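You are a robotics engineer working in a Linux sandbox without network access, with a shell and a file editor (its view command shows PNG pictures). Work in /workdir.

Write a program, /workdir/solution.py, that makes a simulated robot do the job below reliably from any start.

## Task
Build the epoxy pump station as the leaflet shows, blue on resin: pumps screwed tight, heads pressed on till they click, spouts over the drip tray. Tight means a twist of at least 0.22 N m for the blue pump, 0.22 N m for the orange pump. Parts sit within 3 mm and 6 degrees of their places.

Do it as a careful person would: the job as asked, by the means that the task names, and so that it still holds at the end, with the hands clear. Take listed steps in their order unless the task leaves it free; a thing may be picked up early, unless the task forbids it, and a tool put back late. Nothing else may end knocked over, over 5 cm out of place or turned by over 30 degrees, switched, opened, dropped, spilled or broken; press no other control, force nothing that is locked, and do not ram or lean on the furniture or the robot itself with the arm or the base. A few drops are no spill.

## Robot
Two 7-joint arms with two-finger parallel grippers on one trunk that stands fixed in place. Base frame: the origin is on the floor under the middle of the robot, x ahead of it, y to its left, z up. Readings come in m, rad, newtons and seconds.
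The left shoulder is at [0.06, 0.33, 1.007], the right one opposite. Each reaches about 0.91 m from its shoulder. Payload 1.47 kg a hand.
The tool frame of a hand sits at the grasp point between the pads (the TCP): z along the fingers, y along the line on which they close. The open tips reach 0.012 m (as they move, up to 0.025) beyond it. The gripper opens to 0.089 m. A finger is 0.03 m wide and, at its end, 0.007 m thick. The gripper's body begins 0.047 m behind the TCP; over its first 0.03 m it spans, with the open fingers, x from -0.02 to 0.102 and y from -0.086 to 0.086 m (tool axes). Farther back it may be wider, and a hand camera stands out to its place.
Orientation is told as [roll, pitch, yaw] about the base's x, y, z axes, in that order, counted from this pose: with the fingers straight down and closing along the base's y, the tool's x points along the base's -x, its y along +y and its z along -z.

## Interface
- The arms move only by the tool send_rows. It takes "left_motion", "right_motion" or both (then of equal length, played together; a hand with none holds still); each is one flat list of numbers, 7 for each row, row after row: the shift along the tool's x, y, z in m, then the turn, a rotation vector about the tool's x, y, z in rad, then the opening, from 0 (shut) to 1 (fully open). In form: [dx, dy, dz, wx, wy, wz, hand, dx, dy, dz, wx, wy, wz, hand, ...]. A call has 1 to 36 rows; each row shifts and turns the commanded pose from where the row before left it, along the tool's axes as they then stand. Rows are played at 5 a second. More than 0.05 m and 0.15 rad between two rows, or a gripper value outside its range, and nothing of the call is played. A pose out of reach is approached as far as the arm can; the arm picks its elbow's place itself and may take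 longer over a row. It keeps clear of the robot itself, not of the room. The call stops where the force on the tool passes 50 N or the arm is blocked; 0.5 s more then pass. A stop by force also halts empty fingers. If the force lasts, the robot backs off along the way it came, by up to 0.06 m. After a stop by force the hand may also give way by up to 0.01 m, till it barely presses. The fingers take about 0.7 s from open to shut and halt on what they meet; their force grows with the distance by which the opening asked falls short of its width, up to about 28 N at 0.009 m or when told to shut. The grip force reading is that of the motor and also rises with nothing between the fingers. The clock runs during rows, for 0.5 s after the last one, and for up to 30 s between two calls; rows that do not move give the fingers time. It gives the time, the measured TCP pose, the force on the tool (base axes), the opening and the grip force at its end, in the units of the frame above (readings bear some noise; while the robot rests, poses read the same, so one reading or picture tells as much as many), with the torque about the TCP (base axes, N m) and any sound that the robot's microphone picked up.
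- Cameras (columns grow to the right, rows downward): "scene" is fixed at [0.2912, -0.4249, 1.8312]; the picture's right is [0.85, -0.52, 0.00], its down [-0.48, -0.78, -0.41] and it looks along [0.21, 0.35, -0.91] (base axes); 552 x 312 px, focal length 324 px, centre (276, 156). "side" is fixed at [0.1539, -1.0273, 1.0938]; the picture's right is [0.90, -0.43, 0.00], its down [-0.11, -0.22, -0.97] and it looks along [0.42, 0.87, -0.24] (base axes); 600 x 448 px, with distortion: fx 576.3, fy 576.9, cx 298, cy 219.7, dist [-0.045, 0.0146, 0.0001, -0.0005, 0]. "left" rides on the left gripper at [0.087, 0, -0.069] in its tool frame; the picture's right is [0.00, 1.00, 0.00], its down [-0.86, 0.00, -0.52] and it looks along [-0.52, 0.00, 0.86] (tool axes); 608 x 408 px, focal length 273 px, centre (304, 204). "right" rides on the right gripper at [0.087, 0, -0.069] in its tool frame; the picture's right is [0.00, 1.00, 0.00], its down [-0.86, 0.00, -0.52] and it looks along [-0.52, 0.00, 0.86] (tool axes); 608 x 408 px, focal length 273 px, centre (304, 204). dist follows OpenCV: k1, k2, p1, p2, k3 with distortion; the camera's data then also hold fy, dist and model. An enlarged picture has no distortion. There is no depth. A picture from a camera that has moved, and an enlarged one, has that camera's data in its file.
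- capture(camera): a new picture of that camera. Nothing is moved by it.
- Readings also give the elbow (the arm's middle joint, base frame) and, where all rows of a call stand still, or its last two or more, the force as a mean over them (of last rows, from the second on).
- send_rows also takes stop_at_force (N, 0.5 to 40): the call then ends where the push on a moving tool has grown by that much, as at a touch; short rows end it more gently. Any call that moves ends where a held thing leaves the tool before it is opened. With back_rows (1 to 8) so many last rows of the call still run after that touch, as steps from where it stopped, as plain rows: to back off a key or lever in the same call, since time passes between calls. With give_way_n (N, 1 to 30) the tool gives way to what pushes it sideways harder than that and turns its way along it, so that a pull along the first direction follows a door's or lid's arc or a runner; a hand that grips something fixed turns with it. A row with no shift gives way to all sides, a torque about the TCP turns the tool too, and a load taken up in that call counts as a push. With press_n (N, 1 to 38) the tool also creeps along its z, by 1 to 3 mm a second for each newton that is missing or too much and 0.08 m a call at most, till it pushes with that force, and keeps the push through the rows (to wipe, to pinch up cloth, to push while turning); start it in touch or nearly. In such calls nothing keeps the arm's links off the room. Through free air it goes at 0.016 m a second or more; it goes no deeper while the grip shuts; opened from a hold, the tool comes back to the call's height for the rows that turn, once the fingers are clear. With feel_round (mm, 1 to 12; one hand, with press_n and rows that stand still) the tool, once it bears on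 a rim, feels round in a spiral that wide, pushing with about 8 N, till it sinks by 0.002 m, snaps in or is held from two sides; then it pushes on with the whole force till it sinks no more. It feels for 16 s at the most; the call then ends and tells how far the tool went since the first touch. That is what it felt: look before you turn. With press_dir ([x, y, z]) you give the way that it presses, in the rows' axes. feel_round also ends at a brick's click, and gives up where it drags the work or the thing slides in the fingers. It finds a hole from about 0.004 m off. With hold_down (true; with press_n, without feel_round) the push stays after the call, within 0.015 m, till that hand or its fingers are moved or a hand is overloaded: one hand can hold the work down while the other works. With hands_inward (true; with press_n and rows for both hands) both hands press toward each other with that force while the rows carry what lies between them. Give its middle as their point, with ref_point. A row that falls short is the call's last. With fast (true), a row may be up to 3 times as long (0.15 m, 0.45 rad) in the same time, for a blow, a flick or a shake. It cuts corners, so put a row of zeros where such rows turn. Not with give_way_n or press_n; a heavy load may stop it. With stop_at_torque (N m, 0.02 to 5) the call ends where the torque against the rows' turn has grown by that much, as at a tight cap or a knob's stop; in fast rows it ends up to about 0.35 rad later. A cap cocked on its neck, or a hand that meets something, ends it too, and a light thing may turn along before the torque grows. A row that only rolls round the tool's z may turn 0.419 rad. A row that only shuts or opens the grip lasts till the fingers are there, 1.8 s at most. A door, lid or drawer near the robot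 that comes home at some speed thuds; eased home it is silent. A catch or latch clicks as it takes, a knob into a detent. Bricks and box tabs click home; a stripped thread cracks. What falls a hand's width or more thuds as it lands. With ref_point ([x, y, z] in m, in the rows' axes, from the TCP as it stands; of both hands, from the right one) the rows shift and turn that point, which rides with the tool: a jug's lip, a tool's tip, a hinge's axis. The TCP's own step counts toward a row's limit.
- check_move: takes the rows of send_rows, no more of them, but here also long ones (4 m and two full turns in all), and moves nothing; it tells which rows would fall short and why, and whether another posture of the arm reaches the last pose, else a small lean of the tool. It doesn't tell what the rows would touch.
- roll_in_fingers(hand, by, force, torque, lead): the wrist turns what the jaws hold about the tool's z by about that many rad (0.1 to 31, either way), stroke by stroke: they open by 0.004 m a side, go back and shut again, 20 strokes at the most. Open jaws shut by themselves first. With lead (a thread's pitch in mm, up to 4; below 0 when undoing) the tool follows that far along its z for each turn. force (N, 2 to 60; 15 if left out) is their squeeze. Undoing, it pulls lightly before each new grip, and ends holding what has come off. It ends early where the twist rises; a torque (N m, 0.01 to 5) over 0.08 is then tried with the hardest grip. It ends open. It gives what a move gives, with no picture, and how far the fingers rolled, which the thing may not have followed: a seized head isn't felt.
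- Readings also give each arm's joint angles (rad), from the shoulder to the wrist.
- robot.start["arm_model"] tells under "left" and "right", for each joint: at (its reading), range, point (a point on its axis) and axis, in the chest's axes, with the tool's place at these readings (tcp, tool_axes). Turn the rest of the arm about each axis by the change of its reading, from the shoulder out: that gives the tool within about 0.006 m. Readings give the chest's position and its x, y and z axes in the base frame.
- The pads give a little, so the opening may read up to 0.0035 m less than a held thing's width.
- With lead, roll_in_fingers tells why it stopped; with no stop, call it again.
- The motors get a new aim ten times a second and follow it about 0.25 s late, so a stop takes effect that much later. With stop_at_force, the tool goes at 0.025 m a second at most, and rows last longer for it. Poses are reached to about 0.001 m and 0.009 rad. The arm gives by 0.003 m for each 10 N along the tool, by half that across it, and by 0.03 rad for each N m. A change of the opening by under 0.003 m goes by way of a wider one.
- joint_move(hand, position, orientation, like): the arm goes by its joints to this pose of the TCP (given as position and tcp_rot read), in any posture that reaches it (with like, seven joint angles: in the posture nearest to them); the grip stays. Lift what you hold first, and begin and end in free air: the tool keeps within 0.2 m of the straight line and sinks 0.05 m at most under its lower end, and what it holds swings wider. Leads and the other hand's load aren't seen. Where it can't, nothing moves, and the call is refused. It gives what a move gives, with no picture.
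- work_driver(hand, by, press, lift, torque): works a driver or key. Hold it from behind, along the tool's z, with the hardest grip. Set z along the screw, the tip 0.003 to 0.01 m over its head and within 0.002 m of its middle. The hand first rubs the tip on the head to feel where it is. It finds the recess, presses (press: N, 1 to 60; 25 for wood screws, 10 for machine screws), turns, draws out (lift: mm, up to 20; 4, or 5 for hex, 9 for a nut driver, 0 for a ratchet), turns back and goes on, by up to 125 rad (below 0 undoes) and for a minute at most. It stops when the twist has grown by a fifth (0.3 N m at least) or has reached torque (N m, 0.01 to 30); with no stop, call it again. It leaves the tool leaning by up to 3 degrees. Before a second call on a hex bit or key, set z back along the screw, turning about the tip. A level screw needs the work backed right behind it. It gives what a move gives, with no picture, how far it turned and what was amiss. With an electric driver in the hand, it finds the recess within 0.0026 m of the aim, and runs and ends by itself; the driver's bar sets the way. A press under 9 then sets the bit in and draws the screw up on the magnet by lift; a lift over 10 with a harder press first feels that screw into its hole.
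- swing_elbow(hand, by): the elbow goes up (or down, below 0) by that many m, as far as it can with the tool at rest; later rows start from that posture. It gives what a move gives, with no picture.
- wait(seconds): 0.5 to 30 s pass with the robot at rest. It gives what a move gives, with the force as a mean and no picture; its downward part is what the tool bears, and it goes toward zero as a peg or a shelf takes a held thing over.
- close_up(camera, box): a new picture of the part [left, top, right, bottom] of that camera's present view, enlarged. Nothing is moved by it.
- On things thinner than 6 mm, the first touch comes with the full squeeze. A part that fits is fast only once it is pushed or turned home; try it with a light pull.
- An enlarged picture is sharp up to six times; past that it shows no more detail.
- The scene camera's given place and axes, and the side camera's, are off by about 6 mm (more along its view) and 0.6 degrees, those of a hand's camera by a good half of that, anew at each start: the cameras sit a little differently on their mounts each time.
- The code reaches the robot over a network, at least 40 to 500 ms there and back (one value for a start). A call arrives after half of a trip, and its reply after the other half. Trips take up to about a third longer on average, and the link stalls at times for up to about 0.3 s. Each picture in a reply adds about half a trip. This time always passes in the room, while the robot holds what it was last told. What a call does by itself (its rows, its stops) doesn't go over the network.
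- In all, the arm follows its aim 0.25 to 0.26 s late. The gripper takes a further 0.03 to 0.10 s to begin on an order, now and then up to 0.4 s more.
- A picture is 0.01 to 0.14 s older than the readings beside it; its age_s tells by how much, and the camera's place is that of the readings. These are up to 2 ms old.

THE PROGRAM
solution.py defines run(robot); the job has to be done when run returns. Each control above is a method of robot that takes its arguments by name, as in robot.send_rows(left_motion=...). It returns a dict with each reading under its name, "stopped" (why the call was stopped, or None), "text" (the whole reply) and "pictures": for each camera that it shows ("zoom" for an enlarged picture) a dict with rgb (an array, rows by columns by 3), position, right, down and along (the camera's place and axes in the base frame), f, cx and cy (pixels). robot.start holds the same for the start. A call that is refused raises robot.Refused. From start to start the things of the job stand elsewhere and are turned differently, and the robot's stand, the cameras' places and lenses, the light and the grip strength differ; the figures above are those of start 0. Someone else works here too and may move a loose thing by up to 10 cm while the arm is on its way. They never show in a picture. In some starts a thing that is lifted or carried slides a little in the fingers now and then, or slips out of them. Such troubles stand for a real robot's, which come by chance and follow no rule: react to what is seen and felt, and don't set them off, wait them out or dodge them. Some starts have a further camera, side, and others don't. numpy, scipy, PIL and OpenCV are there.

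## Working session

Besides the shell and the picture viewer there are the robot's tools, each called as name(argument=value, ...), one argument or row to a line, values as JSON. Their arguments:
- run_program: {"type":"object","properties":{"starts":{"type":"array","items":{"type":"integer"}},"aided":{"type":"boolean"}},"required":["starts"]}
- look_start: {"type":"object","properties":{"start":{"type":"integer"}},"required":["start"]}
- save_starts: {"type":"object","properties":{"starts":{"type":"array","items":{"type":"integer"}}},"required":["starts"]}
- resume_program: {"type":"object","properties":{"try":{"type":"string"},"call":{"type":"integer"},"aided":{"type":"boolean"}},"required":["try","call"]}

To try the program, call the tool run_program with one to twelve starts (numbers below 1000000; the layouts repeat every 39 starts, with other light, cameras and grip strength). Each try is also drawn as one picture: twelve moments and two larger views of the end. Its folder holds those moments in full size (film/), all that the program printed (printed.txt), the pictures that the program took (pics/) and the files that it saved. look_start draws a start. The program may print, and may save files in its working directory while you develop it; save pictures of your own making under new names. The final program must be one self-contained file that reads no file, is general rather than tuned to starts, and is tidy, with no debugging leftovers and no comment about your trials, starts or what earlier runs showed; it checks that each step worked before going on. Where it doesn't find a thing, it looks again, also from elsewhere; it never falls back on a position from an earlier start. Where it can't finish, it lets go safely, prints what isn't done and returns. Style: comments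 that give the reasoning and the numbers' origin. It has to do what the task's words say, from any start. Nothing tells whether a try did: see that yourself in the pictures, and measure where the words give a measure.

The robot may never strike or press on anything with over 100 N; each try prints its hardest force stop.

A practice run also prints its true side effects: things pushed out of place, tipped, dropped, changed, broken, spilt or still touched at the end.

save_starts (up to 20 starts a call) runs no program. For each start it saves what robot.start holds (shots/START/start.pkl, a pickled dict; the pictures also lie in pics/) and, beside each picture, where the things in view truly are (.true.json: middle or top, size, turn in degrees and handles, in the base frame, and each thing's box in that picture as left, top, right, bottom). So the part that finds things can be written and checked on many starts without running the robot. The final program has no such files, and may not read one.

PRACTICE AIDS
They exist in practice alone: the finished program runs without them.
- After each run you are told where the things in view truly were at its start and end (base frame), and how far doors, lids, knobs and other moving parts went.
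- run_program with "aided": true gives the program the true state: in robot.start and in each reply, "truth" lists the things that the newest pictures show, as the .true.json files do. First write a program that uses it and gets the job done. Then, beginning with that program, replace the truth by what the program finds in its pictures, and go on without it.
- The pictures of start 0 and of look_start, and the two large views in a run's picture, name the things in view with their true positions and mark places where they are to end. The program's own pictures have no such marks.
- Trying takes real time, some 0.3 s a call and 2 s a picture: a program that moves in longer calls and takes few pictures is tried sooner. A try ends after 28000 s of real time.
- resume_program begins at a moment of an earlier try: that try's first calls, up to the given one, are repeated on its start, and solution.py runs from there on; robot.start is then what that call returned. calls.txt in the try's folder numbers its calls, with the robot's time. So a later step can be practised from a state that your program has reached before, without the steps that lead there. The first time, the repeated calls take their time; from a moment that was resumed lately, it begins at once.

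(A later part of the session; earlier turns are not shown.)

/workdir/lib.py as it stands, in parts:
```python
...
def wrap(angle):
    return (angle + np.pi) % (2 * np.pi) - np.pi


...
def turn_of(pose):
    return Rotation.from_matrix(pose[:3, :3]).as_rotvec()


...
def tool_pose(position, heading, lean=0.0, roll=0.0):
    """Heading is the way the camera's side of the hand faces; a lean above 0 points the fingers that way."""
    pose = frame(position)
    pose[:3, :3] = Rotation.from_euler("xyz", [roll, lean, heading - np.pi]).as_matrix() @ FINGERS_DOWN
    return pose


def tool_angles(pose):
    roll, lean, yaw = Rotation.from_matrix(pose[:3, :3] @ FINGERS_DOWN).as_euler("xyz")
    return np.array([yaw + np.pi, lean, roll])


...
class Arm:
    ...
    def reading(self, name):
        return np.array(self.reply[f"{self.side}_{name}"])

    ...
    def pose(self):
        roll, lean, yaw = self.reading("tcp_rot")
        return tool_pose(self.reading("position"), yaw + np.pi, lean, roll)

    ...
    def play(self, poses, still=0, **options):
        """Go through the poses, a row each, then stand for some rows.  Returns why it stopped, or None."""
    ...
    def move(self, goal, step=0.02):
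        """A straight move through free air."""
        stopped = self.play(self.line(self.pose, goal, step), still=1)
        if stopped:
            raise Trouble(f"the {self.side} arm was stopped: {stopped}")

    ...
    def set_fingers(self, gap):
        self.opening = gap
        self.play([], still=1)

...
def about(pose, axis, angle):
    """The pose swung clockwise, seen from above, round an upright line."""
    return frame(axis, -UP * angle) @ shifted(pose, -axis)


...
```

```bash
cd /workdir && grep -v -e regrip -e settle runs/018_start3/printed.txt | cut -c1-210 | head -90; grep -c settle runs/018_start3/printed.txt; grep settle runs/018_start3/printed.txt | head -12
```

```text
[ 147.9 c60] STOCK None [array([-0.8, -0.3,  5.2,  8.3, -0.4, -0.6]), array([ 0.8, -5.3,  1.9, -0.7, -3.3,  0.8])]
[ 147.9 c60]     stand err [0.4 0.1 0.5] yaw -0.5 tilt 0.0/0
[ 147.9 c60]     tray err [ 0.8  0.2 -1. ] yaw -0.4 tilt 0.4/0
[ 147.9 c60]     blue bottle err [0.4 0.1 0.8] yaw 0.1 tilt 0.4/0
[ 147.9 c60]     orange bottle err [0.6 0.1 0.3] yaw 0.2 tilt 0.1/0
[ 147.9 c60]     tube err [ 1.  -0.1  0.3] yaw 0.0 tilt 0.1/0
[ 147.9 c60]     tube err [ 1.1 -0.  -0.4] yaw 0.0 tilt 0.2/0
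[ 147.9 c60]     blue head err [ 0.2  0.1 -1.2] yaw -0.8 tilt 0.1/2
[ 147.9 c60]     orange head err [ 0.4 -0.4  0.9] yaw 0.9 tilt 0.1/0
[ 147.9 c60]     blue pump err [-0.7 -0.1  1.5] yaw 0.0 tilt 0.4/0
[ 147.9 c60]     orange pump err [ 0.2 -0.5  0.4] yaw 0.0 tilt 0.1/0
[ 147.9 c60] MOUNT tray
[ 147.9 c60] PLAN tray cost 3.0 right tool [450.7 196.1 770.7] angles [108.6   0.1   0.4] slack 0.063 between None cpu 0.5
[ 193.1 c65]   confirm tray f1 shown 0.79 moved [ 0.  -0.6 -0.7] err [ 0.9 -0.4 -1.6] yaw -0.4 tilt 0.4/0 
[ 200.5 c70]   confirm tray f2 shown 0.79 moved [ 0.1 -0.1 -0.4] err [ 1.  -0.4 -2. ] yaw -0.5 tilt 0.5/0 
[ 213.9 c79]   hold tray f3 shown 0.61 moved [ 0.6 -0.1  1.3] gap 0.0499 err [ 0.2 -0.3 -0.9] yaw 0.2 tilt 1.3/0
[ 220.1 c81]   hold tray f4 shown 0.62 moved [0.6 0.1 0.7] gap 0.0499 err [ 0.1 -0.6  0.5] yaw 0.1 tilt 1.0/1
[ 220.1 c81]   confirm stand f5 shown 0.74 moved [ 0.7 -0.5  0. ] err [ 1.1 -0.5  0.5] yaw -0.2 tilt 0.0/0 
[ 227.1 c86]   hold tray f6 shown 0.64 moved [-0.   0.1 -0.4] gap 0.0499 err [ 0.  -0.2 -0.6] yaw 0.5 tilt 1.0/2
[ 227.1 c86]   confirm stand f7 shown 0.78 moved [-0.2  0.1  0. ] err [ 0.9 -0.4  0.5] yaw -0.2 tilt 0.0/0 
[ 235.7 c91]     send_rows {'stop_at_force': 4} stopped: stopped in row 5 (right hand): the force on the tool changed by as much as was asked; the  []
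[ 235.7 c91]   insert 0.0016819812230456366 force [-1.8 -1.7  2.7]
[ 238.8 c94]   confirm tray f8 shown 0.54 moved [-0.5 -1.2  0.1] err [ 1.1 -1.2  1.8] yaw -0.5 tilt 0.2/0 
[ 238.8 c94]   mounted tray None err [ 1.1 -1.2  1.8] yaw -0.5 tilt 0.2/0
[ 238.8 c94] MOUNT blue bottle
[ 238.8 c94] PLAN blue bottle cost 0.0 right tool [398.6  66.  824.8] angles [16.1 -0.2 -0.3] slack 0.138 between None cpu 0.5
[ 244.3 c97]   confirm blue bottle f9 shown 0.90 moved [ 1.  -0.4 -1.1] err [ 1.3 -0.1 -0.3] yaw 0.2 tilt 0.2/0 
[ 251.3 c102]   confirm blue bottle f10 shown 0.85 moved [ 0.2 -0.2 -0. ] err [ 1.3 -0.2 -0.3] yaw 0.2 tilt 0.1/0 
[ 265.6 c110]   hold blue bottle f11 shown 0.76 moved [-0.9 -0.7  1.1] gap 0.0520 err [0.6 0.3 0.5] yaw 0.2 tilt 0.3/0
[ 270.1 c112]   hold blue bottle f12 shown 0.80 moved [-0.1 -0.  -0.4] gap 0.0520 err [ 0.5 -0.5 -0.2] yaw -0.2 tilt 0.5/0
[ 270.1 c112]   confirm stand f13 shown 0.94 moved [-0.3  0.1  0. ] err [ 0.5 -0.3  0.5] yaw -0.5 tilt 0.0/0 
[ 276.9 c117]   hold blue bottle f14 shown 0.85 moved [-0.1 -0.  -0.1] gap 0.0520 err [ 0.8 -0.1 -0.1] yaw 0.3 tilt 0.3/0
[ 276.9 c117]   confirm stand f15 shown 0.94 moved [ 0.2 -0.   0. ] err [ 0.8 -0.3  0.5] yaw -0.5 tilt 0.0/0 
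[ 285.4 c122]     send_rows {'stop_at_force': 4} stopped: stopped in row 3 (right hand): the force on the tool changed by as much as was asked; the  []
[ 285.4 c122]   insert 0.032095650510272744 force [-0.9  0.3  0. ]
[ 289.1 c125]   confirm blue bottle f16 shown 0.25 moved [ 2.7 -0.5 -0. ] err [ 1.6 -1.2 32.4] yaw -0.7 tilt 0.2/0 the blue bottle is not where it was
[ 289.1 c125]   mounted blue bottle the blue bottle is not where it was err [ 1.6 -1.2 32.4] yaw -0.7 tilt 0.2/0
the blue bottle is not where it was
[ 289.1 c125] SEARCH blue bottle
[ 298.9 c132]   found blue bottle None err [ 1.3 -0.9 -2.3] yaw -0.7 tilt 0.0/0
[ 298.9 c132] MOUNT blue bottle
[ 298.9 c132] PLAN blue bottle cost 0.0 right tool [465.3 -56.9 830.8] angles [3.3 0.  0. ] slack 0.133 between None cpu 0.4
[ 311.9 c135]   confirm blue bottle f17 shown 0.84 moved [-0.2  0.1  1.5] err [ 1.1 -0.8 -0.7] yaw -0.5 tilt 0.0/0 
[ 316.2 c138]   confirm blue bottle f18 shown 0.87 moved [-0.2 -0.1  0.2] err [ 1.  -0.9 -0.5] yaw -0.5 tilt 0.1/0 
[ 331.5 c147]   hold blue bottle f19 shown 0.75 moved [-0.5 -0.2  0.9] gap 0.0520 err [ 0.9 -0.1 -0.4] yaw -0.6 tilt 0.8/1
[ 334.6 c149]   hold blue bottle f20 shown 0.65 moved [ 0.3 -0.4 -0. ] gap 0.0520 err [ 0.4 -0.6 -0.4] yaw -0.5 tilt 0.1/1
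[ 334.6 c149]   confirm stand f21 shown 0.87 moved [-0.2  0.1  0. ] err [ 0.5 -0.2  0.5] yaw -0.6 tilt 0.0/0 
[ 341.6 c154]   hold blue bottle f22 shown 0.82 moved [ 0.2  0.1 -0.1] gap 0.0520 err [ 1.1  0.4 -0.1] yaw -0.5 tilt 0.3/1
[ 341.6 c154]   confirm stand f23 shown 0.94 moved [0.2 0.3 0. ] err [0.7 0.1 0.5] yaw -0.5 tilt 0.0/0 
[ 352.0 c159]     send_rows {'stop_at_force': 4} stopped: stopped in row 12 (right hand): the force on the tool changed by as much as was asked; the []
[ 352.0 c159]   insert 0.00019887128296003365 force [-0.8 -1.5  0.8]
[ 355.7 c162]   confirm blue bottle f24 shown 0.91 moved [-0.  -0.5 -0.4] err [0.7 0.  0.1] yaw -0.5 tilt 0.3/0 
[ 355.7 c162]   mounted blue bottle None err [0.7 0.  0.1] yaw -0.5 tilt 0.3/0
[ 355.7 c162] MOUNT orange bottle
[ 355.7 c162] PLAN orange bottle cost 0.1 left tool [613.6 239.  828.3] angles [33.2  0.1 -0.1] slack 0.151 between None cpu 0.3
[ 361.5 c163]   travel right None err [ 3.3  0.2 -2.9] [-2.   2.  -7.4] elbow [  -5.7 -314.4 1294.3] q [-0.4 -0.4 -0.2  2.  -0.1  1.6  0.1] slack 0.106
[ 368.4 c167]   confirm orange bottle f25 shown 0.88 moved [-0.4 -0.7 -0.2] err [ 0.6 -0.4  0.1] yaw 0.1 tilt 0.3/0 
[ 375.2 c172]   confirm orange bottle f26 shown 0.87 moved [-0.3 -0.1  0.1] err [ 0.4 -0.4  0.2] yaw 0.1 tilt 0.4/0 
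[ 394.8 c184]   hold orange bottle f27 shown 0.86 moved [ 0.4 -0.2  0.3] gap 0.0520 err [ 0.8 -0.2  0. ] yaw -0.0 tilt 0.4/0
[ 400.8 c186]   hold orange bottle f28 shown 0.72 moved [ 0.5 -0.   0.9] gap 0.0520 err [ 0.5 -0.1  0.2] yaw 0.4 tilt 0.2/0
[ 400.8 c186]   confirm stand f29 shown 0.83 moved [-0.9  0.   0. ] err [-0.2  0.1  0.5] yaw -0.7 tilt 0.0/0 
[ 407.6 c191]   hold orange bottle f30 shown 0.76 moved [ 0.3 -0.1 -0.8] gap 0.0520 err [ 0.4 -1.   0. ] yaw 0.3 tilt 0.4/0
[ 407.6 c191]   confirm stand f31 shown 0.86 moved [0.4 0.  0. ] err [0.2 0.1 0.5] yaw -0.7 tilt 0.0/0 
[ 413.3 c194]     send_rows {'stop_at_force': 4} stopped: stopped in row 3 (left hand): the force on the tool changed by as much as was asked; the c []
[ 413.3 c194]   insert 0.03331308171591396 force [-1.1 -0.3  0. ]
[ 417.0 c197]   confirm orange bottle f32 shown 0.42 moved [-1.6 -1.3  0.3] err [ 0.6 -1.  33.9] yaw -0.5 tilt 0.1/0 
[ 417.0 c197]   mounted orange bottle None err [ 0.6 -1.  33.9] yaw -0.5 tilt 0.1/0
[ 417.0 c197] MOUNT tube
[ 417.0 c197] PLAN tube cost 0.0 right tool [ 565.9 -360.   883.5] angles [1.1 0.1 0. ] slack 0.165 between None cpu 0.4
[ 430.0 c202]   confirm tube f33 shown 0.83 moved [ 0.1 -0.2 -0.5] err [ 1.1 -0.3 -0.2] yaw 0.0 tilt 0.1/0 
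[ 437.4 c207]   confirm tube f34 shown 0.84 moved [0.  0.  0.1] err [ 1.1 -0.2 -0.1] yaw 0.0 tilt 0.1/0 
[ 453.6 c218]   hold tube f35 shown 0.90 moved [-0.4 -0.3 -0.4] gap 0.0122 err [ 0.6 -0.1 -0.9] yaw 0.0 tilt 0.1/0
[ 460.0 c220]   hold tube f36 shown 0.76 moved [-0.1 -0.5  0.6] gap 0.0122 err [ 0.6 -0.1 -0.3] yaw 0.0 tilt 0.4/0
[ 460.0 c220]   confirm blue bottle f37 shown 0.52 moved [ 0.5 -0.1 -0.1] err [ 0.8  0.2 -0. ] yaw -0.9 tilt 0.3/0 
[ 466.8 c225]   hold tube f38 shown 0.83 moved [ 0.2  0.2 -0.2] gap 0.0122 err [ 0.2 -0.6 -0.2] yaw 0.0 tilt 0.4/1
[ 466.8 c225]   confirm blue bottle f39 shown 0.58 moved [ 0.1 -0.2 -0.1] err [ 1.  -0.  -0.1] yaw -1.2 tilt 0.3/0 
[ 478.7 c229]     send_rows {'stop_at_force': 4} stopped: stopped in row 27 (right hand): the force on the tool changed by as much as was asked; the []
[ 478.7 c229]   insert 0.0010933931187179224 force [ 0.3 -0.3  1.2]
[ 482.3 c232]   confirm tube f40 shown 0.92 moved [-2.1 -0.9 -0.2] err [ 1.4 -0.3  0.4] yaw 0.0 tilt 0.2/0 
[ 482.3 c232]   mounted tube None err [ 1.4 -0.3  0.4] yaw 0.0 tilt 0.2/0
[ 482.3 c232] MOUNT tube
[ 482.3 c232] PLAN tube no hand can bring the tube to its place
[ 482.3 c232]   mounted tube no hand can bring the tube to its place err [ 1.1 -0.  -0.4] yaw 0.0 tilt 0.2/0
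[ 482.3 c232] CRASH Traceback (most recent call last):
  File "solution.py", line 1539, in run
    try: _real_run(_Spy(robot))
         ~~~~~~~~~^^^^^^^^^^^^^
  File "solution.py", line 1429, in run
    Job(robot).build()
    ~~~~~~~~~~~~~~~~^^
20
[ 200.5 c69]   settle 4 err [ 0.1 -0.5 -0.2] [ 3.3 -3.   0.6]
[ 210.0 c76]   settle 4 err [ 0.4  0.4 -0. ] [-1.7  1.   2.9]
[ 227.1 c85]   settle 4 err [ 0.4 -0.1  0.2] [-0.9  1.2  3.8]
[ 233.8 c90]   settle 4 err [-0.7 -0.4  0.7] [ 2.  -1.4  4.1]
[ 251.3 c101]   settle 4 err [ 0.8  0.6 -0.5] [-5.8 -5.7 -6.6]
[ 258.2 c106]   settle 4 err [ 0.3 -0.1  0.3] [-0.7  3.3  2.6]
[ 276.9 c116]   settle 4 err [0.3 0.8 0.3] [-2.3 -1.3  2.8]
[ 283.8 c121]   settle 4 err [ 0.   0.3 -0.3] [3.1 2.4 3.7]
[ 327.9 c144]   settle 4 err [-0.4 -0.9 -0.4] [-5.3  6.8 -3.7]
[ 341.6 c153]   settle 4 err [ 0.5 -0.4 -0.7] [-1.7 -2.5 -0.7]
[ 348.4 c158]   settle 4 err [ 0.  -0.3 -0.2] [-4.4 -1.4 -0.9]
[ 375.2 c171]   settle 4 err [ 0.3 -0.   0.4] [ 0.7 -3.  -1.8]
```

```bash
cd /workdir && for s in 2 5; do echo == $s; grep -v -e settle -e '  confirm' -e '  hold' -e PLAN -e MOUNT -e ' c60\]' -e stop_at_force runs/018_start$s/printed.txt | cut -c1-170 | awk '/regrip/{n++; if(n%4!=1) next} {print}' | head -75; done
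```

```text
== 2
[ 124.4 c57]   travel left None err [ 1.1 -1.5  4.1] [-6.6 -5.  -1.2] elbow [ 193.1  312.2 1268.9] q [ 0.1  0.3  0.2  1.5  0.1  1.  -0.4] slack 0.096
[ 205.6 c92]   insert -0.0005073702442864869 force [ 0.1 -0.4  2.8]
[ 208.1 c95]   mounted tray None err [ 0.7  0.4 -1.5] yaw 0.3 tilt 0.3/0
[ 249.2 c119]   insert 0.0010480908692312996 force [-1.2  0.5  0.5]
[ 252.3 c122]   mounted blue bottle None err [1.1 0.1 0.8] yaw 0.3 tilt 0.3/0
[ 295.2 c153]   insert 0.032603942647640105 force [-0.8 -0.4 -1. ]
[ 298.3 c156]   mounted orange bottle the orange bottle is not where it was err [ 0.9  0.9 32.9] yaw -0.5 tilt 0.2/0
the orange bottle is not where it was
[ 298.3 c156] SEARCH orange bottle
[ 368.7 c205]   found orange bottle None err [ 0.8  0.1 -0.1] yaw -0.3 tilt 0.1/0
[ 435.6 c235]   insert 0.03148536622738152 force [ 0.2 -0.9 -0.7]
[ 438.7 c238]   mounted orange bottle the orange bottle is not where it was err [ 1.6  0.1 31.8] yaw -0.4 tilt 0.2/0
the orange bottle is not where it was
[ 438.7 c238] SEARCH orange bottle
[ 507.1 c285]   found orange bottle None err [ 0.7  0.  -2.5] yaw 0.1 tilt 0.1/0
[ 576.9 c315]   insert 4.81319760425869e-05 force [ 0.2 -2.2  0.1]
[ 580.0 c318]   mounted orange bottle None err [0.6 0.8 0.2] yaw 0.3 tilt 0.1/0
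[ 621.2 c344]   insert 6.809301910049026e-05 force [-1.2 -0.9  3.2]
[ 623.7 c347]   mounted tube None err [ 0.4  0.5 -0.4] yaw 0.0 tilt 0.4/0
[ 666.1 c377]   insert 0.0004192108869855993 force [-1.2 -0.4  0.1]
[ 668.6 c380]   mounted tube None err [ 0.2  1.  -0.1] yaw 0.0 tilt 0.3/0
[ 708.0 c408]   insert -0.0004269567374751062 force [-0.7  0.4  0.7]
[ 712.8 c409]   regrip z 0.8663 heading 4.23 force [-1.  -1.2  4. ]
[ 774.9 c438]   regrip z 0.8618 heading 4.22 force [-1.1 -2.3  4.5]
[ 820.6 c458]     send_rows {'press_n': 4, 'stop_at_torque': 0.15} stopped: stopped in row 25 (right hand): the torque grew by the amount asked; the commanded pose is []
[ 821.8 c459]   twist 0.09
[ 823.1 c460]   twist 0.18
[ 824.3 c461]   twist 0.15
[ 825.6 c462]   twist 0.14
[ 826.9 c463]   twist 0.19
[ 828.1 c464]   twist 0.37
[ 831.2 c467]   mounted blue pump None err [1.1 1.  0.3] yaw 0.0 tilt 0.4/0
[ 871.9 c497]   insert 0.00010878068314174906 force [-0.3 -0.2  3.7]
[ 891.4 c505]   regrip z 0.8667 heading 4.15 force [ 0.5 -1.   3. ]
[ 953.6 c534]   regrip z 0.8634 heading 4.14 force [-0.2 -1.3  3.5]
[ 984.8 c550]     send_rows {'press_n': 4, 'stop_at_torque': 0.15} stopped: stopped in row 14 (right hand): the torque grew by the amount asked; the commanded pose is []
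[ 986.0 c551]   twist 0.15
[ 987.3 c552]   twist 0.22
[ 988.5 c553]   twist 0.21
[ 989.8 c554]   twist 0.16
[ 991.0 c555]   twist 0.12
[ 992.3 c556]   twist 0.13
[ 993.5 c557]   twist 0.21
[ 994.8 c558]   twist 0.30
[ 996.0 c559]   twist 0.35
[ 998.9 c562]   mounted orange pump None err [ 1.2 -1.3  3.6] yaw 0.0 tilt 0.7/0
[1017.6 c572]   mounted blue head the blue head is not where it was err [  7.6 -86.3   1.1] yaw 3.7 tilt 0.1/0
the blue head is not where it was
[1017.6 c572] SEARCH blue head
[1032.3 c581]   found blue head None err [0.7 0.1 0.9] yaw 0.2 tilt 0.0/0
[1091.9 c610]   insert 0.00334741110094694 force [-1.1  0.1  9. ]
[1095.3 c613]   mounted blue head None err [-0.9  0.1 -0.5] yaw 0.3 tilt 0.4/2
[1101.0 c614]   travel left None err [-2.6 -3.1  1.9] [-4.  -0.   2.4] elbow [ -21.5  323.  1295.2] q [-0.3 -0.4 -0.3  2.  -0.1  1.6  0.1] slack 0.106
[1138.4 c643]   insert 0.000941173458477218 force [-0.9 -0.9  7.8]
[1141.5 c646]   mounted orange head None err [-0.5  0.6 -0.9] yaw -0.4 tilt 0.3/1
[1149.4 c648] END real 1840 cpu 296
                                                                                                                                                                          
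== 5
[ 127.6 c59] STOCK None [array([-0.7,  2.1, -5.3,  1.4, -0.9,  4.1]), array([-0.5,  3.1,  3.5,  7.8,  5.8,  6.3])]
[ 127.6 c59]     stand err [0.4 0.4 0.5] yaw 0.2 tilt 0.0/0
[ 127.6 c59]     tray err [ 0.5 -0.4 -1.3] yaw -0.3 tilt 0.2/0
[ 127.6 c59]     blue bottle err [-0.   0.2  0.5] yaw -0.3 tilt 0.3/0
[ 127.6 c59]     orange bottle err [0.3 0.5 0.2] yaw -0.3 tilt 0.0/0
[ 127.6 c59]     tube err [-0.4 -0.5  0.5] yaw 0.0 tilt 0.1/0
[ 127.6 c59]     tube err [-0.5 -0.8  0.8] yaw 0.0 tilt 0.3/0
[ 127.6 c59]     blue head err [0.6 1.1 0.1] yaw 0.4 tilt 0.0/0
[ 127.6 c59]     orange head err [-0.  -0.6  0.1] yaw -0.3 tilt 0.0/0
[ 127.6 c59]     blue pump err [-0.1 -0.1 -0.1] yaw 0.0 tilt 0.0/0
[ 127.6 c59]     orange pump err [0.2 0.2 0.1] yaw 0.0 tilt 0.2/0
[ 191.8 c79]   travel right None err [-0.3  0.5 -0.3] [ 3.9 -0.8  4.8] elbow [ 348.6 -300.4 1074.1] q [-0.   1.2  0.6  0.8 -0.2  1.1 -1.3] slack 0.007
[ 203.4 c90]   insert -9.14186566046693e-05 force [-1.4 -0.1  2.8]
[ 205.9 c93]   mounted tray None err [-0.9 -0.2 -1.1] yaw 0.3 tilt 0.3/0
[ 240.2 c117]   insert 0.0006226378613688466 force [-0.1 -0.1 -0.3]
[ 243.8 c120]   mounted blue bottle None err [-0.2  0.6  0.6] yaw 0.3 tilt 0.3/0
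[ 287.0 c147]   insert -3.063778143508333e-05 force [-0.1 -2.   0.6]
[ 290.1 c150]   mounted orange bottle None err [ 0.2 -0.2  0.1] yaw 0.1 tilt 0.2/0
[ 339.8 c182]   insert -0.0006034005125176156 force [-1.  -0.9  2.8]
[ 342.3 c185]   mounted tube None err [-0.7 -0.1 -1. ] yaw 0.0 tilt 0.3/0
[ 387.6 c217]   insert 0.0002109066723102737 force [ 0.2 -0.1  0.3]
[ 390.0 c220]   mounted tube None err [-0.2  0.2 -0.2] yaw 0.0 tilt 0.1/0
[ 427.8 c246]   insert -0.0001263432374481368 force [-0.6  0.4 -1. ]
[ 431.3 c247]   regrip z 0.8671 heading 1.16 force [-2.8  1.2  4. ]
[ 487.0 c276]   regrip z 0.8618 heading 1.26 force [-0.6 -0.3  3.5]
[ 548.1 c303]   regrip z 0.8548 heading 1.17 force [-2.3  2.1  3.1]
[ 563.5 c308]     send_rows {'press_n': 4, 'stop_at_torque': 0.15} stopped: stopped in row 34 (right hand): the torque grew by the amount asked; the commanded pose is []
[ 572.2 c313]     send_rows {'press_n': 4, 'stop_at_torque': 0.15} stopped: stopped in row 3 (right hand): the torque grew by the amount asked; the commanded pose is  []
[ 573.4 c314]   twist 0.13
[ 574.6 c315]   twist 0.16
[ 575.9 c316]   twist 0.21
[ 577.1 c317]   twist 0.07
[ 585.8 c325]     send_rows {'press_n': 4, 'stop_at_torque': 0.15} stopped: stopped in row 3 (right hand): the torque grew by the amount asked; the commanded pose is  []
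[ 587.0 c326]   twist -0.00
[ 588.2 c327]   twist 0.25
[ 589.4 c328]   twist 0.24
[ 590.7 c329]   twist 0.20
[ 591.9 c330]   twist 0.12
[ 593.1 c331]   twist 0.14
[ 594.4 c332]   twist 0.34
[ 597.4 c335]   mounted blue pump None err [ 6.2 -1.8 -5.4] yaw 0.0 tilt 1.8/0
[ 637.8 c364]   insert 0.00014015294205322638 force [0.  0.5 0.5]
[ 657.5 c373]   regrip z 0.8659 heading 5.13 force [ 0.7 -0.4  3. ]
[ 718.2 c402]   regrip z 0.8610 heading 5.14 force [-1.7 -1.1  3.8]
[ 748.6 c414]     send_rows {'press_n': 4, 'stop_at_torque': 0.15} stopped: stopped in row 32 (right hand): the torque grew by the amount asked; the commanded pose is []
[ 749.9 c415]   twist 0.15
[ 751.1 c416]   twist 0.27
[ 752.3 c417]   twist 0.23
[ 753.5 c418]   twist 0.24
[ 754.8 c419]   twist 0.18
[ 756.0 c420]   twist 0.16
[ 757.2 c421]   twist 0.09
[ 758.5 c422]   twist 0.04
[ 770.4 c430]     send_rows {'press_n': 4, 'stop_at_torque': 0.15} stopped: stopped in row 2 (right hand): the torque grew by the amount asked; the commanded pose is  []
[ 771.6 c431]   twist 0.24
[ 772.8 c432]   twist 0.35
[ 775.8 c435]   mounted orange pump None err [-0.4 -0.6 -0. ] yaw 0.0 tilt 0.6/0
[ 799.9 c453]   insert the blue pump is not where it was force [ 0.   0.1 -1.5]
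[ 799.9 c453]   mounted blue head the blue pump is not where it was err [-0.2  0.3 -0.5] yaw 0.2 tilt 0.3/0
the blue pump is not where it was
[ 799.9 c453] CRASH Traceback (most recent call last):
  File "solution.py", line 1539, in run
    try: _real_run(_Spy(robot))
         ~~~~~~~~~^^^^^^^^^^^^^
  File "solution.py", line 1429, in run
    Job(robot).build()
    ~~~~~~~~~~~~~~~~^^
  File "solution.py", line 1409, in build
    self.mount(part)
    ~~~~~~~~~~^^^^^^
  File "solution.py", line 1491, in g
    try: r = f(self, *a, **k)
             ~^^^^^^^^^^^^^^^
  File "solution.py", line 1391, in mount
    short = self.insert(arm)
```

View /workdir/runs/018_start2/film.png

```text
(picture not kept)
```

```bash
cd /workdir && cat > tmp/e1.py <<'EOF'

np.set_printoptions(precision=2, suppress=True, linewidth=200)
def run(robot):
    a=Arm(robot,'right')
    a.move(tool_pose([0.5,-0.2,0.98],0.3))
    base=a.pose; cmd=np.zeros(6)
    def go(tag,rows,**k):
        nonlocal cmd
        flat=[float(x) for r in rows for x in (*r,1.0)]
        a.reply=robot.send_rows(right_motion=flat,**k)
        cmd=cmd+np.sum(rows,0)
        e=np.linalg.inv(base)@a.pose
        print(tag,'cmd',cmd*1000,'err',np.r_[e[:3,3],turn_of(e)]*1000-cmd*1000,'q',np.round(a.reading('joint angles'),3))
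    Z=[0]*6
    for i in range(3): go('zero',[Z])
    go('zero5',[Z]*5)
    for i in range(5): go('x.4',[[0.0004,0,0,0,0,0],Z])
    for i in range(4): go('-x.4',[[-0.0004,0,0,0,0,0],Z])
    for i in range(2): go('y2',[[0,0.002,0,0,0,0],Z])
    for i in range(2):
        go('up',[[0,0,-0.01,0,0,0]]*3+[Z]); go('down',[[0,0,0.01,0,0,0]]*3+[Z])
    for i in range(5): go('down slow',[[0,0,0.002,0,0,0]]*3,stop_at_force=4)
    for i in range(4): go('roll',[[0,0,0,0,0,0.02],Z])
    print(a.reply['text'])
EOF
cat lib.py tmp/e1.py > solution.py
```

```text
(no output)
```

run_program(
  starts=[3],
)

```text
start 3: the program ran to its end; ended at 47 s after 29 calls; force stops 0; side effects: none; picture: runs/019_start3/film.png
truly, at the start (base frame, m): pump stand middle [0.517, -0.089, 0.761], turned 4.0 degrees; steel drip tray middle [0.45, 0.196, 0.752], turned -71.0 degrees; resin dispenser bottle middle [0.398, 0.066, 0.801], turned -74.0 degrees; dip tube middle [0.565, -0.36, 0.807], turned -90.0 degrees; hardener dispenser bottle middle [0.613, 0.239, 0.805], turned 123.0 degrees; dip tube middle [0.635, -0.36, 0.807], turned -90.0 degrees; blue pump middle [0.723, -0.377, 0.771], turned -58.0 degrees; blue pump head middle [0.414, -0.353, 0.757], turned -35.0 degrees; orange pump middle [0.68, -0.144, 0.771], turned 27.0 degrees; orange pump head middle [0.544, -0.465, 0.752], turned 96.0 degrees; bottle tray middle [0.531, 0.223, 0.746], turned -71.0 degrees; pump tray middle [0.535, -0.31, 0.76], turned -90.0 degrees; red plug middle [0.54, 0.42, 0.747], turned -90.0 degrees
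truly, at the end (base frame, m): pump stand middle [0.517, -0.089, 0.761], turned 4.0 degrees; steel drip tray middle [0.45, 0.196, 0.752], turned -71.0 degrees; resin dispenser bottle middle [0.398, 0.066, 0.801], turned -74.0 degrees; dip tube middle [0.565, -0.36, 0.807], turned -90.0 degrees; hardener dispenser bottle middle [0.613, 0.239, 0.805], turned 123.0 degrees; dip tube middle [0.635, -0.36, 0.807], turned -90.0 degrees; blue pump middle [0.723, -0.377, 0.771], turned -58.0 degrees; blue pump head middle [0.414, -0.353, 0.757], turned -35.0 degrees; orange pump middle [0.68, -0.144, 0.771], turned 27.0 degrees; orange pump head middle [0.544, -0.465, 0.752], turned 96.0 degrees; pump tray middle [0.535, -0.31, 0.76], turned -90.0 degrees; bottle tray middle [0.531, 0.223, 0.746], turned -71.0 degrees; thumb nut middle [0.65, -0.495, 0.75], turned -90.0 degrees; pump station leaflet middle [0.84, -0.054, 0.873], turned -90.0 degrees; thumb nut middle [0.71, -0.495, 0.75], turned -90.0 degrees; red plug middle [0.54, 0.42, 0.747], turned -90.0 degrees
.13  0.  ]
up cmd [  0.4   4.  -30.    0.    0.    0. ] err [ 0.64  0.19  0.19 -0.    0.    0.  ] q [ 0.88 -0.07 -0.58  1.98 -0.04  1.22  0.01]
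down cmd [0.4 4.  0.  0.  0.  0. ] err [-0.15 -0.05  0.39  0.   -0.   -1.  ] q [ 0.87 -0.05 -0.58  2.05 -0.03  1.13  0.  ]
up cmd [  0.4   4.  -30.    0.    0.    0. ] err [-0.06 -0.24 -0.61 -0.    0.    0.  ] q [ 0.86 -0.07 -0.57  1.98 -0.04  1.22  0.01]
down cmd [0.4 4.  0.  0.  0.  0. ] err [-0.2   0.77  0.39 -0.    0.    0.  ] q [ 0.85 -0.05 -0.56  2.05 -0.03  1.13 -0.  ]
down slow cmd [0.4 4.  6.  0.  0.  0. ] err [ 0.33  0.75  0.69 -0.   -2.    0.01] q [ 0.85 -0.04 -0.56  2.06 -0.02  1.11 -0.01]
down slow cmd [ 0.4  4.  12.   0.   0.   0. ] err [ 0.66  0.66  0.59 -0.    0.    0.  ] q [ 0.85 -0.04 -0.56  2.08 -0.02  1.1  -0.01]
down slow cmd [ 0.4  4.  18.   0.   0.   0. ] err [-0.04  0.89  0.49 -0.   -2.    0.01] q [ 0.85 -0.03 -0.56  2.09 -0.02  1.08 -0.01]
down slow cmd [ 0.4  4.  24.   0.   0.   0. ] err [ 0.5   1.49  1.19 -0.    0.    0.  ] q [ 0.84 -0.02 -0.56  2.1  -0.01  1.06 -0.01]
down slow cmd [ 0.4  4.  30.   0.   0.   0. ] err [ 0.52  1.42  0.99 -0.   -2.    0.01] q [ 0.84 -0.02 -0.56  2.11 -0.01  1.04 -0.02]
roll cmd [ 0.4  4.  30.   0.   0.  20. ] err [ 0.54  1.32  0.89 -0.04  0.05 -2.  ] q [ 0.84 -0.02 -0.56  2.11 -0.01  1.04  0.  ]
roll cmd [ 0.4  4.  30.   0.   0.  40. ] err [-0.07  0.61  0.59  0.92  0.15  2.  ] q [ 0.84 -0.02 -0.56  2.11 -0.01  1.04  0.03]
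roll cmd [ 0.4  4.  30.   0.   0.  60. ] err [-0.17  0.58  0.59  0.88  0.21 -0.  ] q [ 0.84 -0.02 -0.56  2.11 -0.01  1.04  0.04]
roll cmd [ 0.4  4.  30.   0.   0.  80. ] err [-0.17  0.58  0.59  0.83  0.29  4.  ] q [ 0.84 -0.02 -0.56  2.11 -0.01  1.04  0.07]
time: 47.1
left_position: [0.4525, 0.0969, 1.0346]
left_tcp_rot: [0.0, 0.0, 0.0]
left_wrist_force: [-0.9, -0.2, 1.0]
left_wrist_torque: [0.03, -0.03, -0.03]
left_finger_gap: 0.0889
left_grasp_force: 0.0
left_joint angles: [0.482, -0.077, 0.051, 1.932, 0.003, 1.286, -2.609]
left_elbow: [0.0808, 0.3154, 1.3022]
right_position: [0.5014, -0.2039, 0.9499]
right_tcp_rot: [-0.004, 0.002, -2.927]
right_wrist_force: [0.0, -1.0, -0.8]
right_wrist_torque: [0.04, -0.02, -0.02]
right_finger_gap: 0.0887
right_grasp_force: 0.0
right_joint angles: [0.84, -0.019, -0.56, 2.112, -0.007, 1.045, 0.068]
right_elbow: [0.1071, -0.3197, 1.3033]
right joints allow a turn about the tool's z of: [2.967, -3.142]
chest position: [-0.0001, -0.0, 1.0069]
chest axes: [[1.0, 0.0, 0.0], [0.0, 1.0, 0.0], [0.0, 0.0, 1.0]]
```

```bash
cd /workdir && head -16 runs/019_start3/printed.txt
```

```text
zero cmd [0. 0. 0. 0. 0. 0.] err [ 0.19  0.06  0.   -0.    0.    0.  ] q [ 0.89 -0.05 -0.59  2.05 -0.03  1.13  0.01]
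zero cmd [0. 0. 0. 0. 0. 0.] err [ 0.19  0.06  0.   -0.    0.    0.  ] q [ 0.89 -0.05 -0.59  2.05 -0.03  1.13  0.01]
zero cmd [0. 0. 0. 0. 0. 0.] err [ 0.19  0.06  0.   -0.    0.    0.  ] q [ 0.89 -0.05 -0.59  2.05 -0.03  1.13  0.01]
zero5 cmd [0. 0. 0. 0. 0. 0.] err [ 0.19  0.06  0.   -0.    0.    0.  ] q [ 0.89 -0.05 -0.59  2.05 -0.03  1.13  0.01]
x.4 cmd [0.4 0.  0.  0.  0.  0. ] err [ 0.45 -0.05 -0.3   0.   -0.   -1.  ] q [ 0.89 -0.05 -0.59  2.05 -0.03  1.13  0.01]
x.4 cmd [0.8 0.  0.  0.  0.  0. ] err [ 0.71  0.89  0.9  -0.    0.    0.  ] q [ 0.89 -0.05 -0.59  2.05 -0.02  1.13  0.01]
x.4 cmd [1.2 0.  0.  0.  0.  0. ] err [ 0.33  0.79  0.9  -0.    0.    0.  ] q [ 0.89 -0.05 -0.59  2.05 -0.02  1.13  0.01]
x.4 cmd [1.6 0.  0.  0.  0.  0. ] err [ 0.28  0.68  0.2  -0.    0.    0.  ] q [ 0.89 -0.04 -0.59  2.05 -0.02  1.13  0.01]
x.4 cmd [2. 0. 0. 0. 0. 0.] err [-0.12  0.68  0.2  -0.    0.    0.  ] q [ 0.89 -0.04 -0.59  2.05 -0.02  1.13  0.01]
-x.4 cmd [1.6 0.  0.  0.  0.  0. ] err [ 0.28  0.68  0.2  -0.    0.    0.  ] q [ 0.89 -0.04 -0.59  2.05 -0.02  1.13  0.01]
-x.4 cmd [1.2 0.  0.  0.  0.  0. ] err [ 0.18  0.95  0.2  -0.    0.    0.  ] q [ 0.89 -0.05 -0.59  2.05 -0.02  1.13  0.01]
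-x.4 cmd [0.8 0.  0.  0.  0.  0. ] err [-0.02  0.87  0.4  -0.    0.    0.  ] q [ 0.89 -0.05 -0.59  2.05 -0.03  1.13  0.01]
-x.4 cmd [0.4 0.  0.  0.  0.  0. ] err [ 0.38  0.87  0.5  -0.    0.    0.  ] q [ 0.89 -0.05 -0.59  2.05 -0.03  1.13  0.01]
y2 cmd [0.4 2.  0.  0.  0.  0. ] err [ 0.    0.43  0.39 -0.    0.    0.  ] q [ 0.88 -0.05 -0.59  2.05 -0.03  1.13  0.01]
y2 cmd [0.4 4.  0.  0.  0.  0. ] err [ 0.29  1.24  0.39 -0.    0.    0.  ] q [ 0.88 -0.05 -0.59  2.05 -0.03  1.13  0.  ]
up cmd [  0.4   4.  -30.    0.    0.    0. ] err [ 0.64  0.19  0.19 -0.    0.    0.  ] q [ 0.88 -0.07 -0.58  1.98 -0.04  1.22  0.01]
```

```bash
cd /workdir && grep -n "PLAN orange pump\|PLAN blue pump" runs/018_start5/printed.txt; grep "orange pump" runs/018_start5/printed.txt | tail -8 | cut -c1-150; sed -n 410,416p runs/018_start5/calls.txt; cat > tmp/e2.py <<'EOF'

import os
np.set_printoptions(precision=2, suppress=True, linewidth=200)
def run(robot):
    print(os.getcwd(), os.path.exists('/workdir/runs/018_start5/stock.pkl'), list(robot.start.get('pictures',{})))
    robot.start.setdefault('pictures',{})
    for s in('left','right'):
        if s not in robot.start['pictures']: robot.start['pictures'][s]=robot.capture(camera=s)['pictures'][s]
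    a=min([Arm(robot,s) for s in('left','right')],key=lambda a:a.gap); a.opening=0
    axis=np.array([0.675,-0.003,0.8585]); z0=tool_angles(a.pose)[0]
    def show(tag):
        T={t['name']:t for t in robot.capture(camera=a.side)['truth']}
        tq=a.reading('wrist_torque')+np.cross(a.pose[:3,3]-axis,a.reading('wrist_force'))
        print(tag,'hand %.1f'%np.degrees(wrap(tool_angles(a.pose)[0]-z0)),'tq',tq,'F',a.reading('wrist_force'),'gap %.4f'%a.gap,a.reading('grasp_force'),[ (T[n]['yaw']) for n in('orange pump','hardener dispenser bottle','pump stand') if n in T],T['orange pump']['centre'],a.pose[:3,3]*1000)
    a.play([],still=1); show('start')
    for k in range(14):
        a.play([about(a.pose,axis,0.04)],still=2); show(k)
    a.reply=robot.wait(seconds=2); show('wait')
    a.set_fingers(0.047); show('open')
    a.play([about(a.pose,axis,-0.1*k) for k in range(1,8)],still=1); a.set_fingers(0); show('shut')
    for k in range(10):
        a.play([about(a.pose,axis,0.04)],still=2); show(k)
    print(' '*2600)
EOF
cat lib.py tmp/e2.py > solution.py
```

```text
97:[ 390.0 c220] PLAN blue pump cost 1.8 right tool [ 538.5 -321.1  775.1] angles [  0.3 -11.5  -0. ] slack 0.162 between None cpu 0.6
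144:[ 597.4 c335] PLAN orange pump cost 1.6 right tool [483.8 -94.2 770.8] angles [30.   8.5  0.2] slack 0.054 between None cpu 0.6
[ 597.4 c335] PLAN orange pump cost 1.6 right tool [483.8 -94.2 770.8] angles [30.   8.5  0.2] slack 0.054 between None cpu 0.6
[ 604.3 c338]   confirm orange pump f49 shown 0.94 moved [-0.1  0.1  0.2] err [0.1 0.2 0.4] yaw 0.0 tilt 0.2/0 
[ 609.2 c343]   confirm orange pump f50 shown 0.95 moved [-0.2  0.2 -0. ] err [-0.   0.4  0.3] yaw 0.0 tilt 0.3/0 
[ 622.8 c354]   hold orange pump f51 shown 0.84 moved [-0.3  0.3 -0.7] gap 0.0364 err [0.1 0.4 0.5] yaw 0.0 tilt 0.6/0
[ 627.7 c356]   hold orange pump f52 shown 0.79 moved [-0.1 -0.4 -0.2] gap 0.0364 err [-0.4  0.3 -0. ] yaw 0.0 tilt 0.4/1
[ 632.4 c361]   hold orange pump f54 shown 0.83 moved [-0.1  0.2  0.4] gap 0.0364 err [-0.6  0.2 -0.2] yaw 0.0 tilt 0.1/1
[ 775.8 c435]   confirm orange pump f56 shown 0.93 moved [-1.5 -2.3  0.6] err [-0.4 -0.6 -0. ] yaw 0.0 tilt 0.6/0 
[ 775.8 c435]   mounted orange pump None err [-0.4 -0.6 -0. ] yaw 0.0 tilt 0.6/0
410 734.7 s send_rows
411 735.7 s send_rows
412 740.6 s send_rows
413 741.6 s send_rows
414 748.6 s send_rows
415 749.9 s send_rows
416 751.1 s send_rows
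```

resume_program(
  try="018_start5",
  call=414,
  aided=true,
)

```text
start 5: the program ran to its end; ended at 792 s after 59 calls; force stops 0; side effects: pumps pump hardener is still touched; picture: runs/020_start5/film.png
truly, at the start (base frame, m): pump stand middle [0.71, -0.053, 0.761], turned 90.0 degrees; steel drip tray middle [0.568, 0.222, 0.752], turned -88.0 degrees; resin dispenser bottle middle [0.49, 0.004, 0.801], turned -144.0 degrees; dip tube middle [0.687, -0.374, 0.807], turned -86.0 degrees; hardener dispenser bottle middle [0.703, 0.352, 0.801], turned -170.0 degrees; dip tube middle [0.757, -0.369, 0.807], turned -86.0 degrees; blue pump middle [0.535, -0.321, 0.775], turned -91.0 degrees; blue pump head middle [0.55, -0.108, 0.752], turned 172.0 degrees; orange pump middle [0.486, -0.093, 0.771], turned -22.0 degrees; orange pump head middle [0.465, -0.19, 0.752], turned -11.0 degrees; pump tray middle [0.653, -0.327, 0.76], turned -86.0 degrees; bottle tray middle [0.653, 0.224, 0.746], turned -88.0 degrees; red lead middle [0.536, 0.453, 0.743]; red plug middle [0.64, 0.42, 0.747], turned -90.0 degrees
truly, at the end (base frame, m): pump stand middle [0.72, -0.044, 0.761], turned 83.0 degrees; steel drip tray middle [0.761, -0.049, 0.757], turned -97.0 degrees; resin dispenser bottle middle [0.679, -0.089, 0.81], turned 173.0 degrees; dip tube middle [0.679, -0.089, 0.825], turned -79.0 degrees; hardener dispenser bottle middle [0.691, 0.009, 0.811], turned 173.0 degrees; dip tube middle [0.691, 0.009, 0.826], turned -58.0 degrees; blue pump middle [0.679, -0.089, 0.889], turned 53.0 degrees; blue pump head middle [0.55, -0.108, 0.752], turned 172.0 degrees; orange pump middle [0.691, 0.007, 0.893], turned -38.0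 degrees; orange pump head middle [0.465, -0.19, 0.752], turned -11.0 degrees; pump station leaflet middle [0.918, -0.085, 0.873], turned -90.0 degrees; bottle tray middle [0.653, 0.224, 0.746], turned -88.0 degrees; pump tray middle [0.653, -0.327, 0.76], turned -86.0 degrees; yellow lead middle [0.536, 0.601, 0.743]; red lead middle [0.536, 0.453, 0.743]
```

```bash
cd /workdir && cut -c1-200 runs/020_start5/printed.txt | head -32; ls runs/020_start5/pics | tail -3
```

```text
/workdir/runs/020_start5 True []
start hand 0.0 tq [ 0.08 -0.64  0.11] F [-9.  -0.7  4.3] gap 0.0000 21.8 [-36.0, 176.0, 86.0] [0.692, 0.008, 0.894] [675.7   3.3 936.9]
0 hand -2.1 tq [ 0.05 -0.73  0.12] F [-9.7  0.2  3.8] gap 0.0000 21.3 [-36.0, 176.0, 86.0] [0.693, 0.008, 0.894] [675.7   3.8 936.9]
1 hand -4.4 tq [ 0.02 -0.74  0.09] F [-9.8  0.7  4.7] gap 0.0000 21.6 [-36.0, 176.0, 86.0] [0.693, 0.008, 0.894] [675.7   4.2 936.8]
2 hand -6.6 tq [-0.01 -0.73  0.16] F [-10.2   1.    3.7] gap 0.0000 21.9 [-36.0, 176.0, 86.0] [0.693, 0.008, 0.894] [676.1   4.3 936.9]
3 hand -8.9 tq [-0.04 -0.76  0.11] F [-10.2   1.4   5. ] gap 0.0000 21.1 [-36.0, 176.0, 86.0] [0.694, 0.008, 0.895] [676.6   4.6 937.6]
4 hand -11.3 tq [ 0.   -0.76  0.1 ] F [-10.3   1.2   4.5] gap 0.0000 21.4 [-36.0, 176.0, 86.0] [0.694, 0.007, 0.895] [676.4   4.8 937.5]
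5 hand -13.6 tq [ 0.07 -0.76  0.11] F [-10.2  -0.2   4.3] gap 0.0000 21.8 [-36.0, 176.0, 86.0] [0.694, 0.007, 0.895] [676.8   5.1 937.7]
6 hand -15.7 tq [-0.   -0.72  0.1 ] F [-10.8   0.4   4.7] gap 0.0000 21.3 [-36.0, 175.0, 85.0] [0.694, 0.007, 0.895] [677.2   5.2 937.3]
7 hand -18.2 tq [-0.1  -0.68  0.11] F [-10.5   2.1   4. ] gap 0.0000 22.0 [-36.0, 175.0, 85.0] [0.695, 0.007, 0.895] [678.1   4.5 937.6]
8 hand -20.5 tq [ 0.05 -0.81  0.1 ] F [-11.3   0.2   4. ] gap 0.0000 21.5 [-36.0, 175.0, 85.0] [0.693, 0.007, 0.894] [677.4   3.4 936.9]
9 hand -22.6 tq [-0.07 -0.69  0.1 ] F [-10.5   1.7   3.7] gap 0.0000 20.9 [-36.0, 175.0, 85.0] [0.693, 0.007, 0.894] [677.6   3.3 937. ]
10 hand -25.0 tq [-0.1  -0.69  0.12] F [-10.7   2.    3. ] gap 0.0000 21.5 [-36.0, 175.0, 85.0] [0.694, 0.006, 0.894] [678.1   3.3 937.2]
11 hand -27.4 tq [-0.06 -0.63  0.09] F [-9.8  2.1  4.9] gap 0.0000 21.3 [-36.0, 175.0, 85.0] [0.693, 0.006, 0.894] [677.5   3.4 936.7]
12 hand -29.6 tq [-0.13 -0.75  0.09] F [-11.3   2.1   4. ] gap 0.0000 21.3 [-36.0, 175.0, 85.0] [0.693, 0.006, 0.894] [677.5   3.2 936.7]
13 hand -29.7 tq [-0.07 -0.69  0.11] F [-10.9   2.    4.3] gap 0.0000 21.7 [-36.0, 175.0, 85.0] [0.693, 0.006, 0.894] [677.5   3.  936.7]
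wait hand -29.7 tq [-0.07 -0.64  0.09] F [-10.6   1.7   4.1] gap 0.0000 21.0 [-36.0, 175.0, 85.0] [0.693, 0.006, 0.894] [677.3   2.9 936.7]
open hand -29.8 tq [ 0.05 -0.09  0.06] F [-1.2 -0.3  2.2] gap 0.0473 0.1 [-38.0, 173.0, 83.0] [0.697, 0.011, 0.894] [675.8   3.2 937.7]
shut hand 10.6 tq [-0.04 -0.    0.01] F [0.6 1.  7.2] gap 0.0000 21.1 [-38.0, 173.0, 83.0] [0.688, 0.01, 0.893] [677.7  -1.1 939.9]
0 hand 8.0 tq [ 0.07  0.1  -0.01] F [2.3 0.4 7.1] gap 0.0000 21.0 [-38.0, 173.0, 83.0] [0.688, 0.01, 0.893] [677.7  -1.  939.8]
1 hand 6.1 tq [0.08 0.03 0.04] F [1.5 0.1 7.6] gap 0.0000 21.7 [-38.0, 173.0, 83.0] [0.689, 0.009, 0.893] [677.5  -1.3 939.8]
2 hand 3.5 tq [ 0.   -0.08  0.04] F [0.5 1.1 7. ] gap 0.0000 22.0 [-38.0, 173.0, 83.0] [0.689, 0.009, 0.893] [677.9  -1.1 939.7]
3 hand 1.3 tq [-0.02 -0.03  0.03] F [0.8 0.9 6.3] gap 0.0000 21.4 [-38.0, 173.0, 83.0] [0.69, 0.009, 0.893] [677.9  -1.5 939.7]
4 hand -1.0 tq [0.02 0.04 0.  ] F [1.5 1.  5.5] gap 0.0000 21.7 [-38.0, 173.0, 83.0] [0.69, 0.008, 0.893] [678.   -1.8 939.5]
5 hand -3.2 tq [-0.03 -0.11  0.03] F [0.  1.4 6.5] gap 0.0000 21.5 [-38.0, 173.0, 83.0] [0.69, 0.008, 0.893] [677.6  -1.9 939.5]
6 hand -5.4 tq [-0.04 -0.03  0.06] F [0.8 1.5 5.6] gap 0.0000 21.9 [-38.0, 173.0, 83.0] [0.69, 0.008, 0.893] [677.7  -2.  939.6]
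7 hand -7.9 tq [ 0.04 -0.14  0.03] F [-0.7  0.4  6.9] gap 0.0000 21.4 [-38.0, 173.0, 83.0] [0.69, 0.008, 0.893] [677.4  -1.9 939.6]
8 hand -9.9 tq [-0.05 -0.21  0.06] F [-1.3  1.2  6.7] gap 0.0000 21.9 [-38.0, 173.0, 83.0] [0.691, 0.007, 0.893] [677.5  -1.8 939.6]
9 hand -12.4 tq [ 0.01 -0.11  0.05] F [-0.4  0.7  8. ] gap 0.0000 21.3 [-38.0, 173.0, 83.0] [0.691, 0.007, 0.893] [677.4  -1.9 939.7]
                                                                                                                                                                                                        
514_right.png
516_right.json
516_right.png
```

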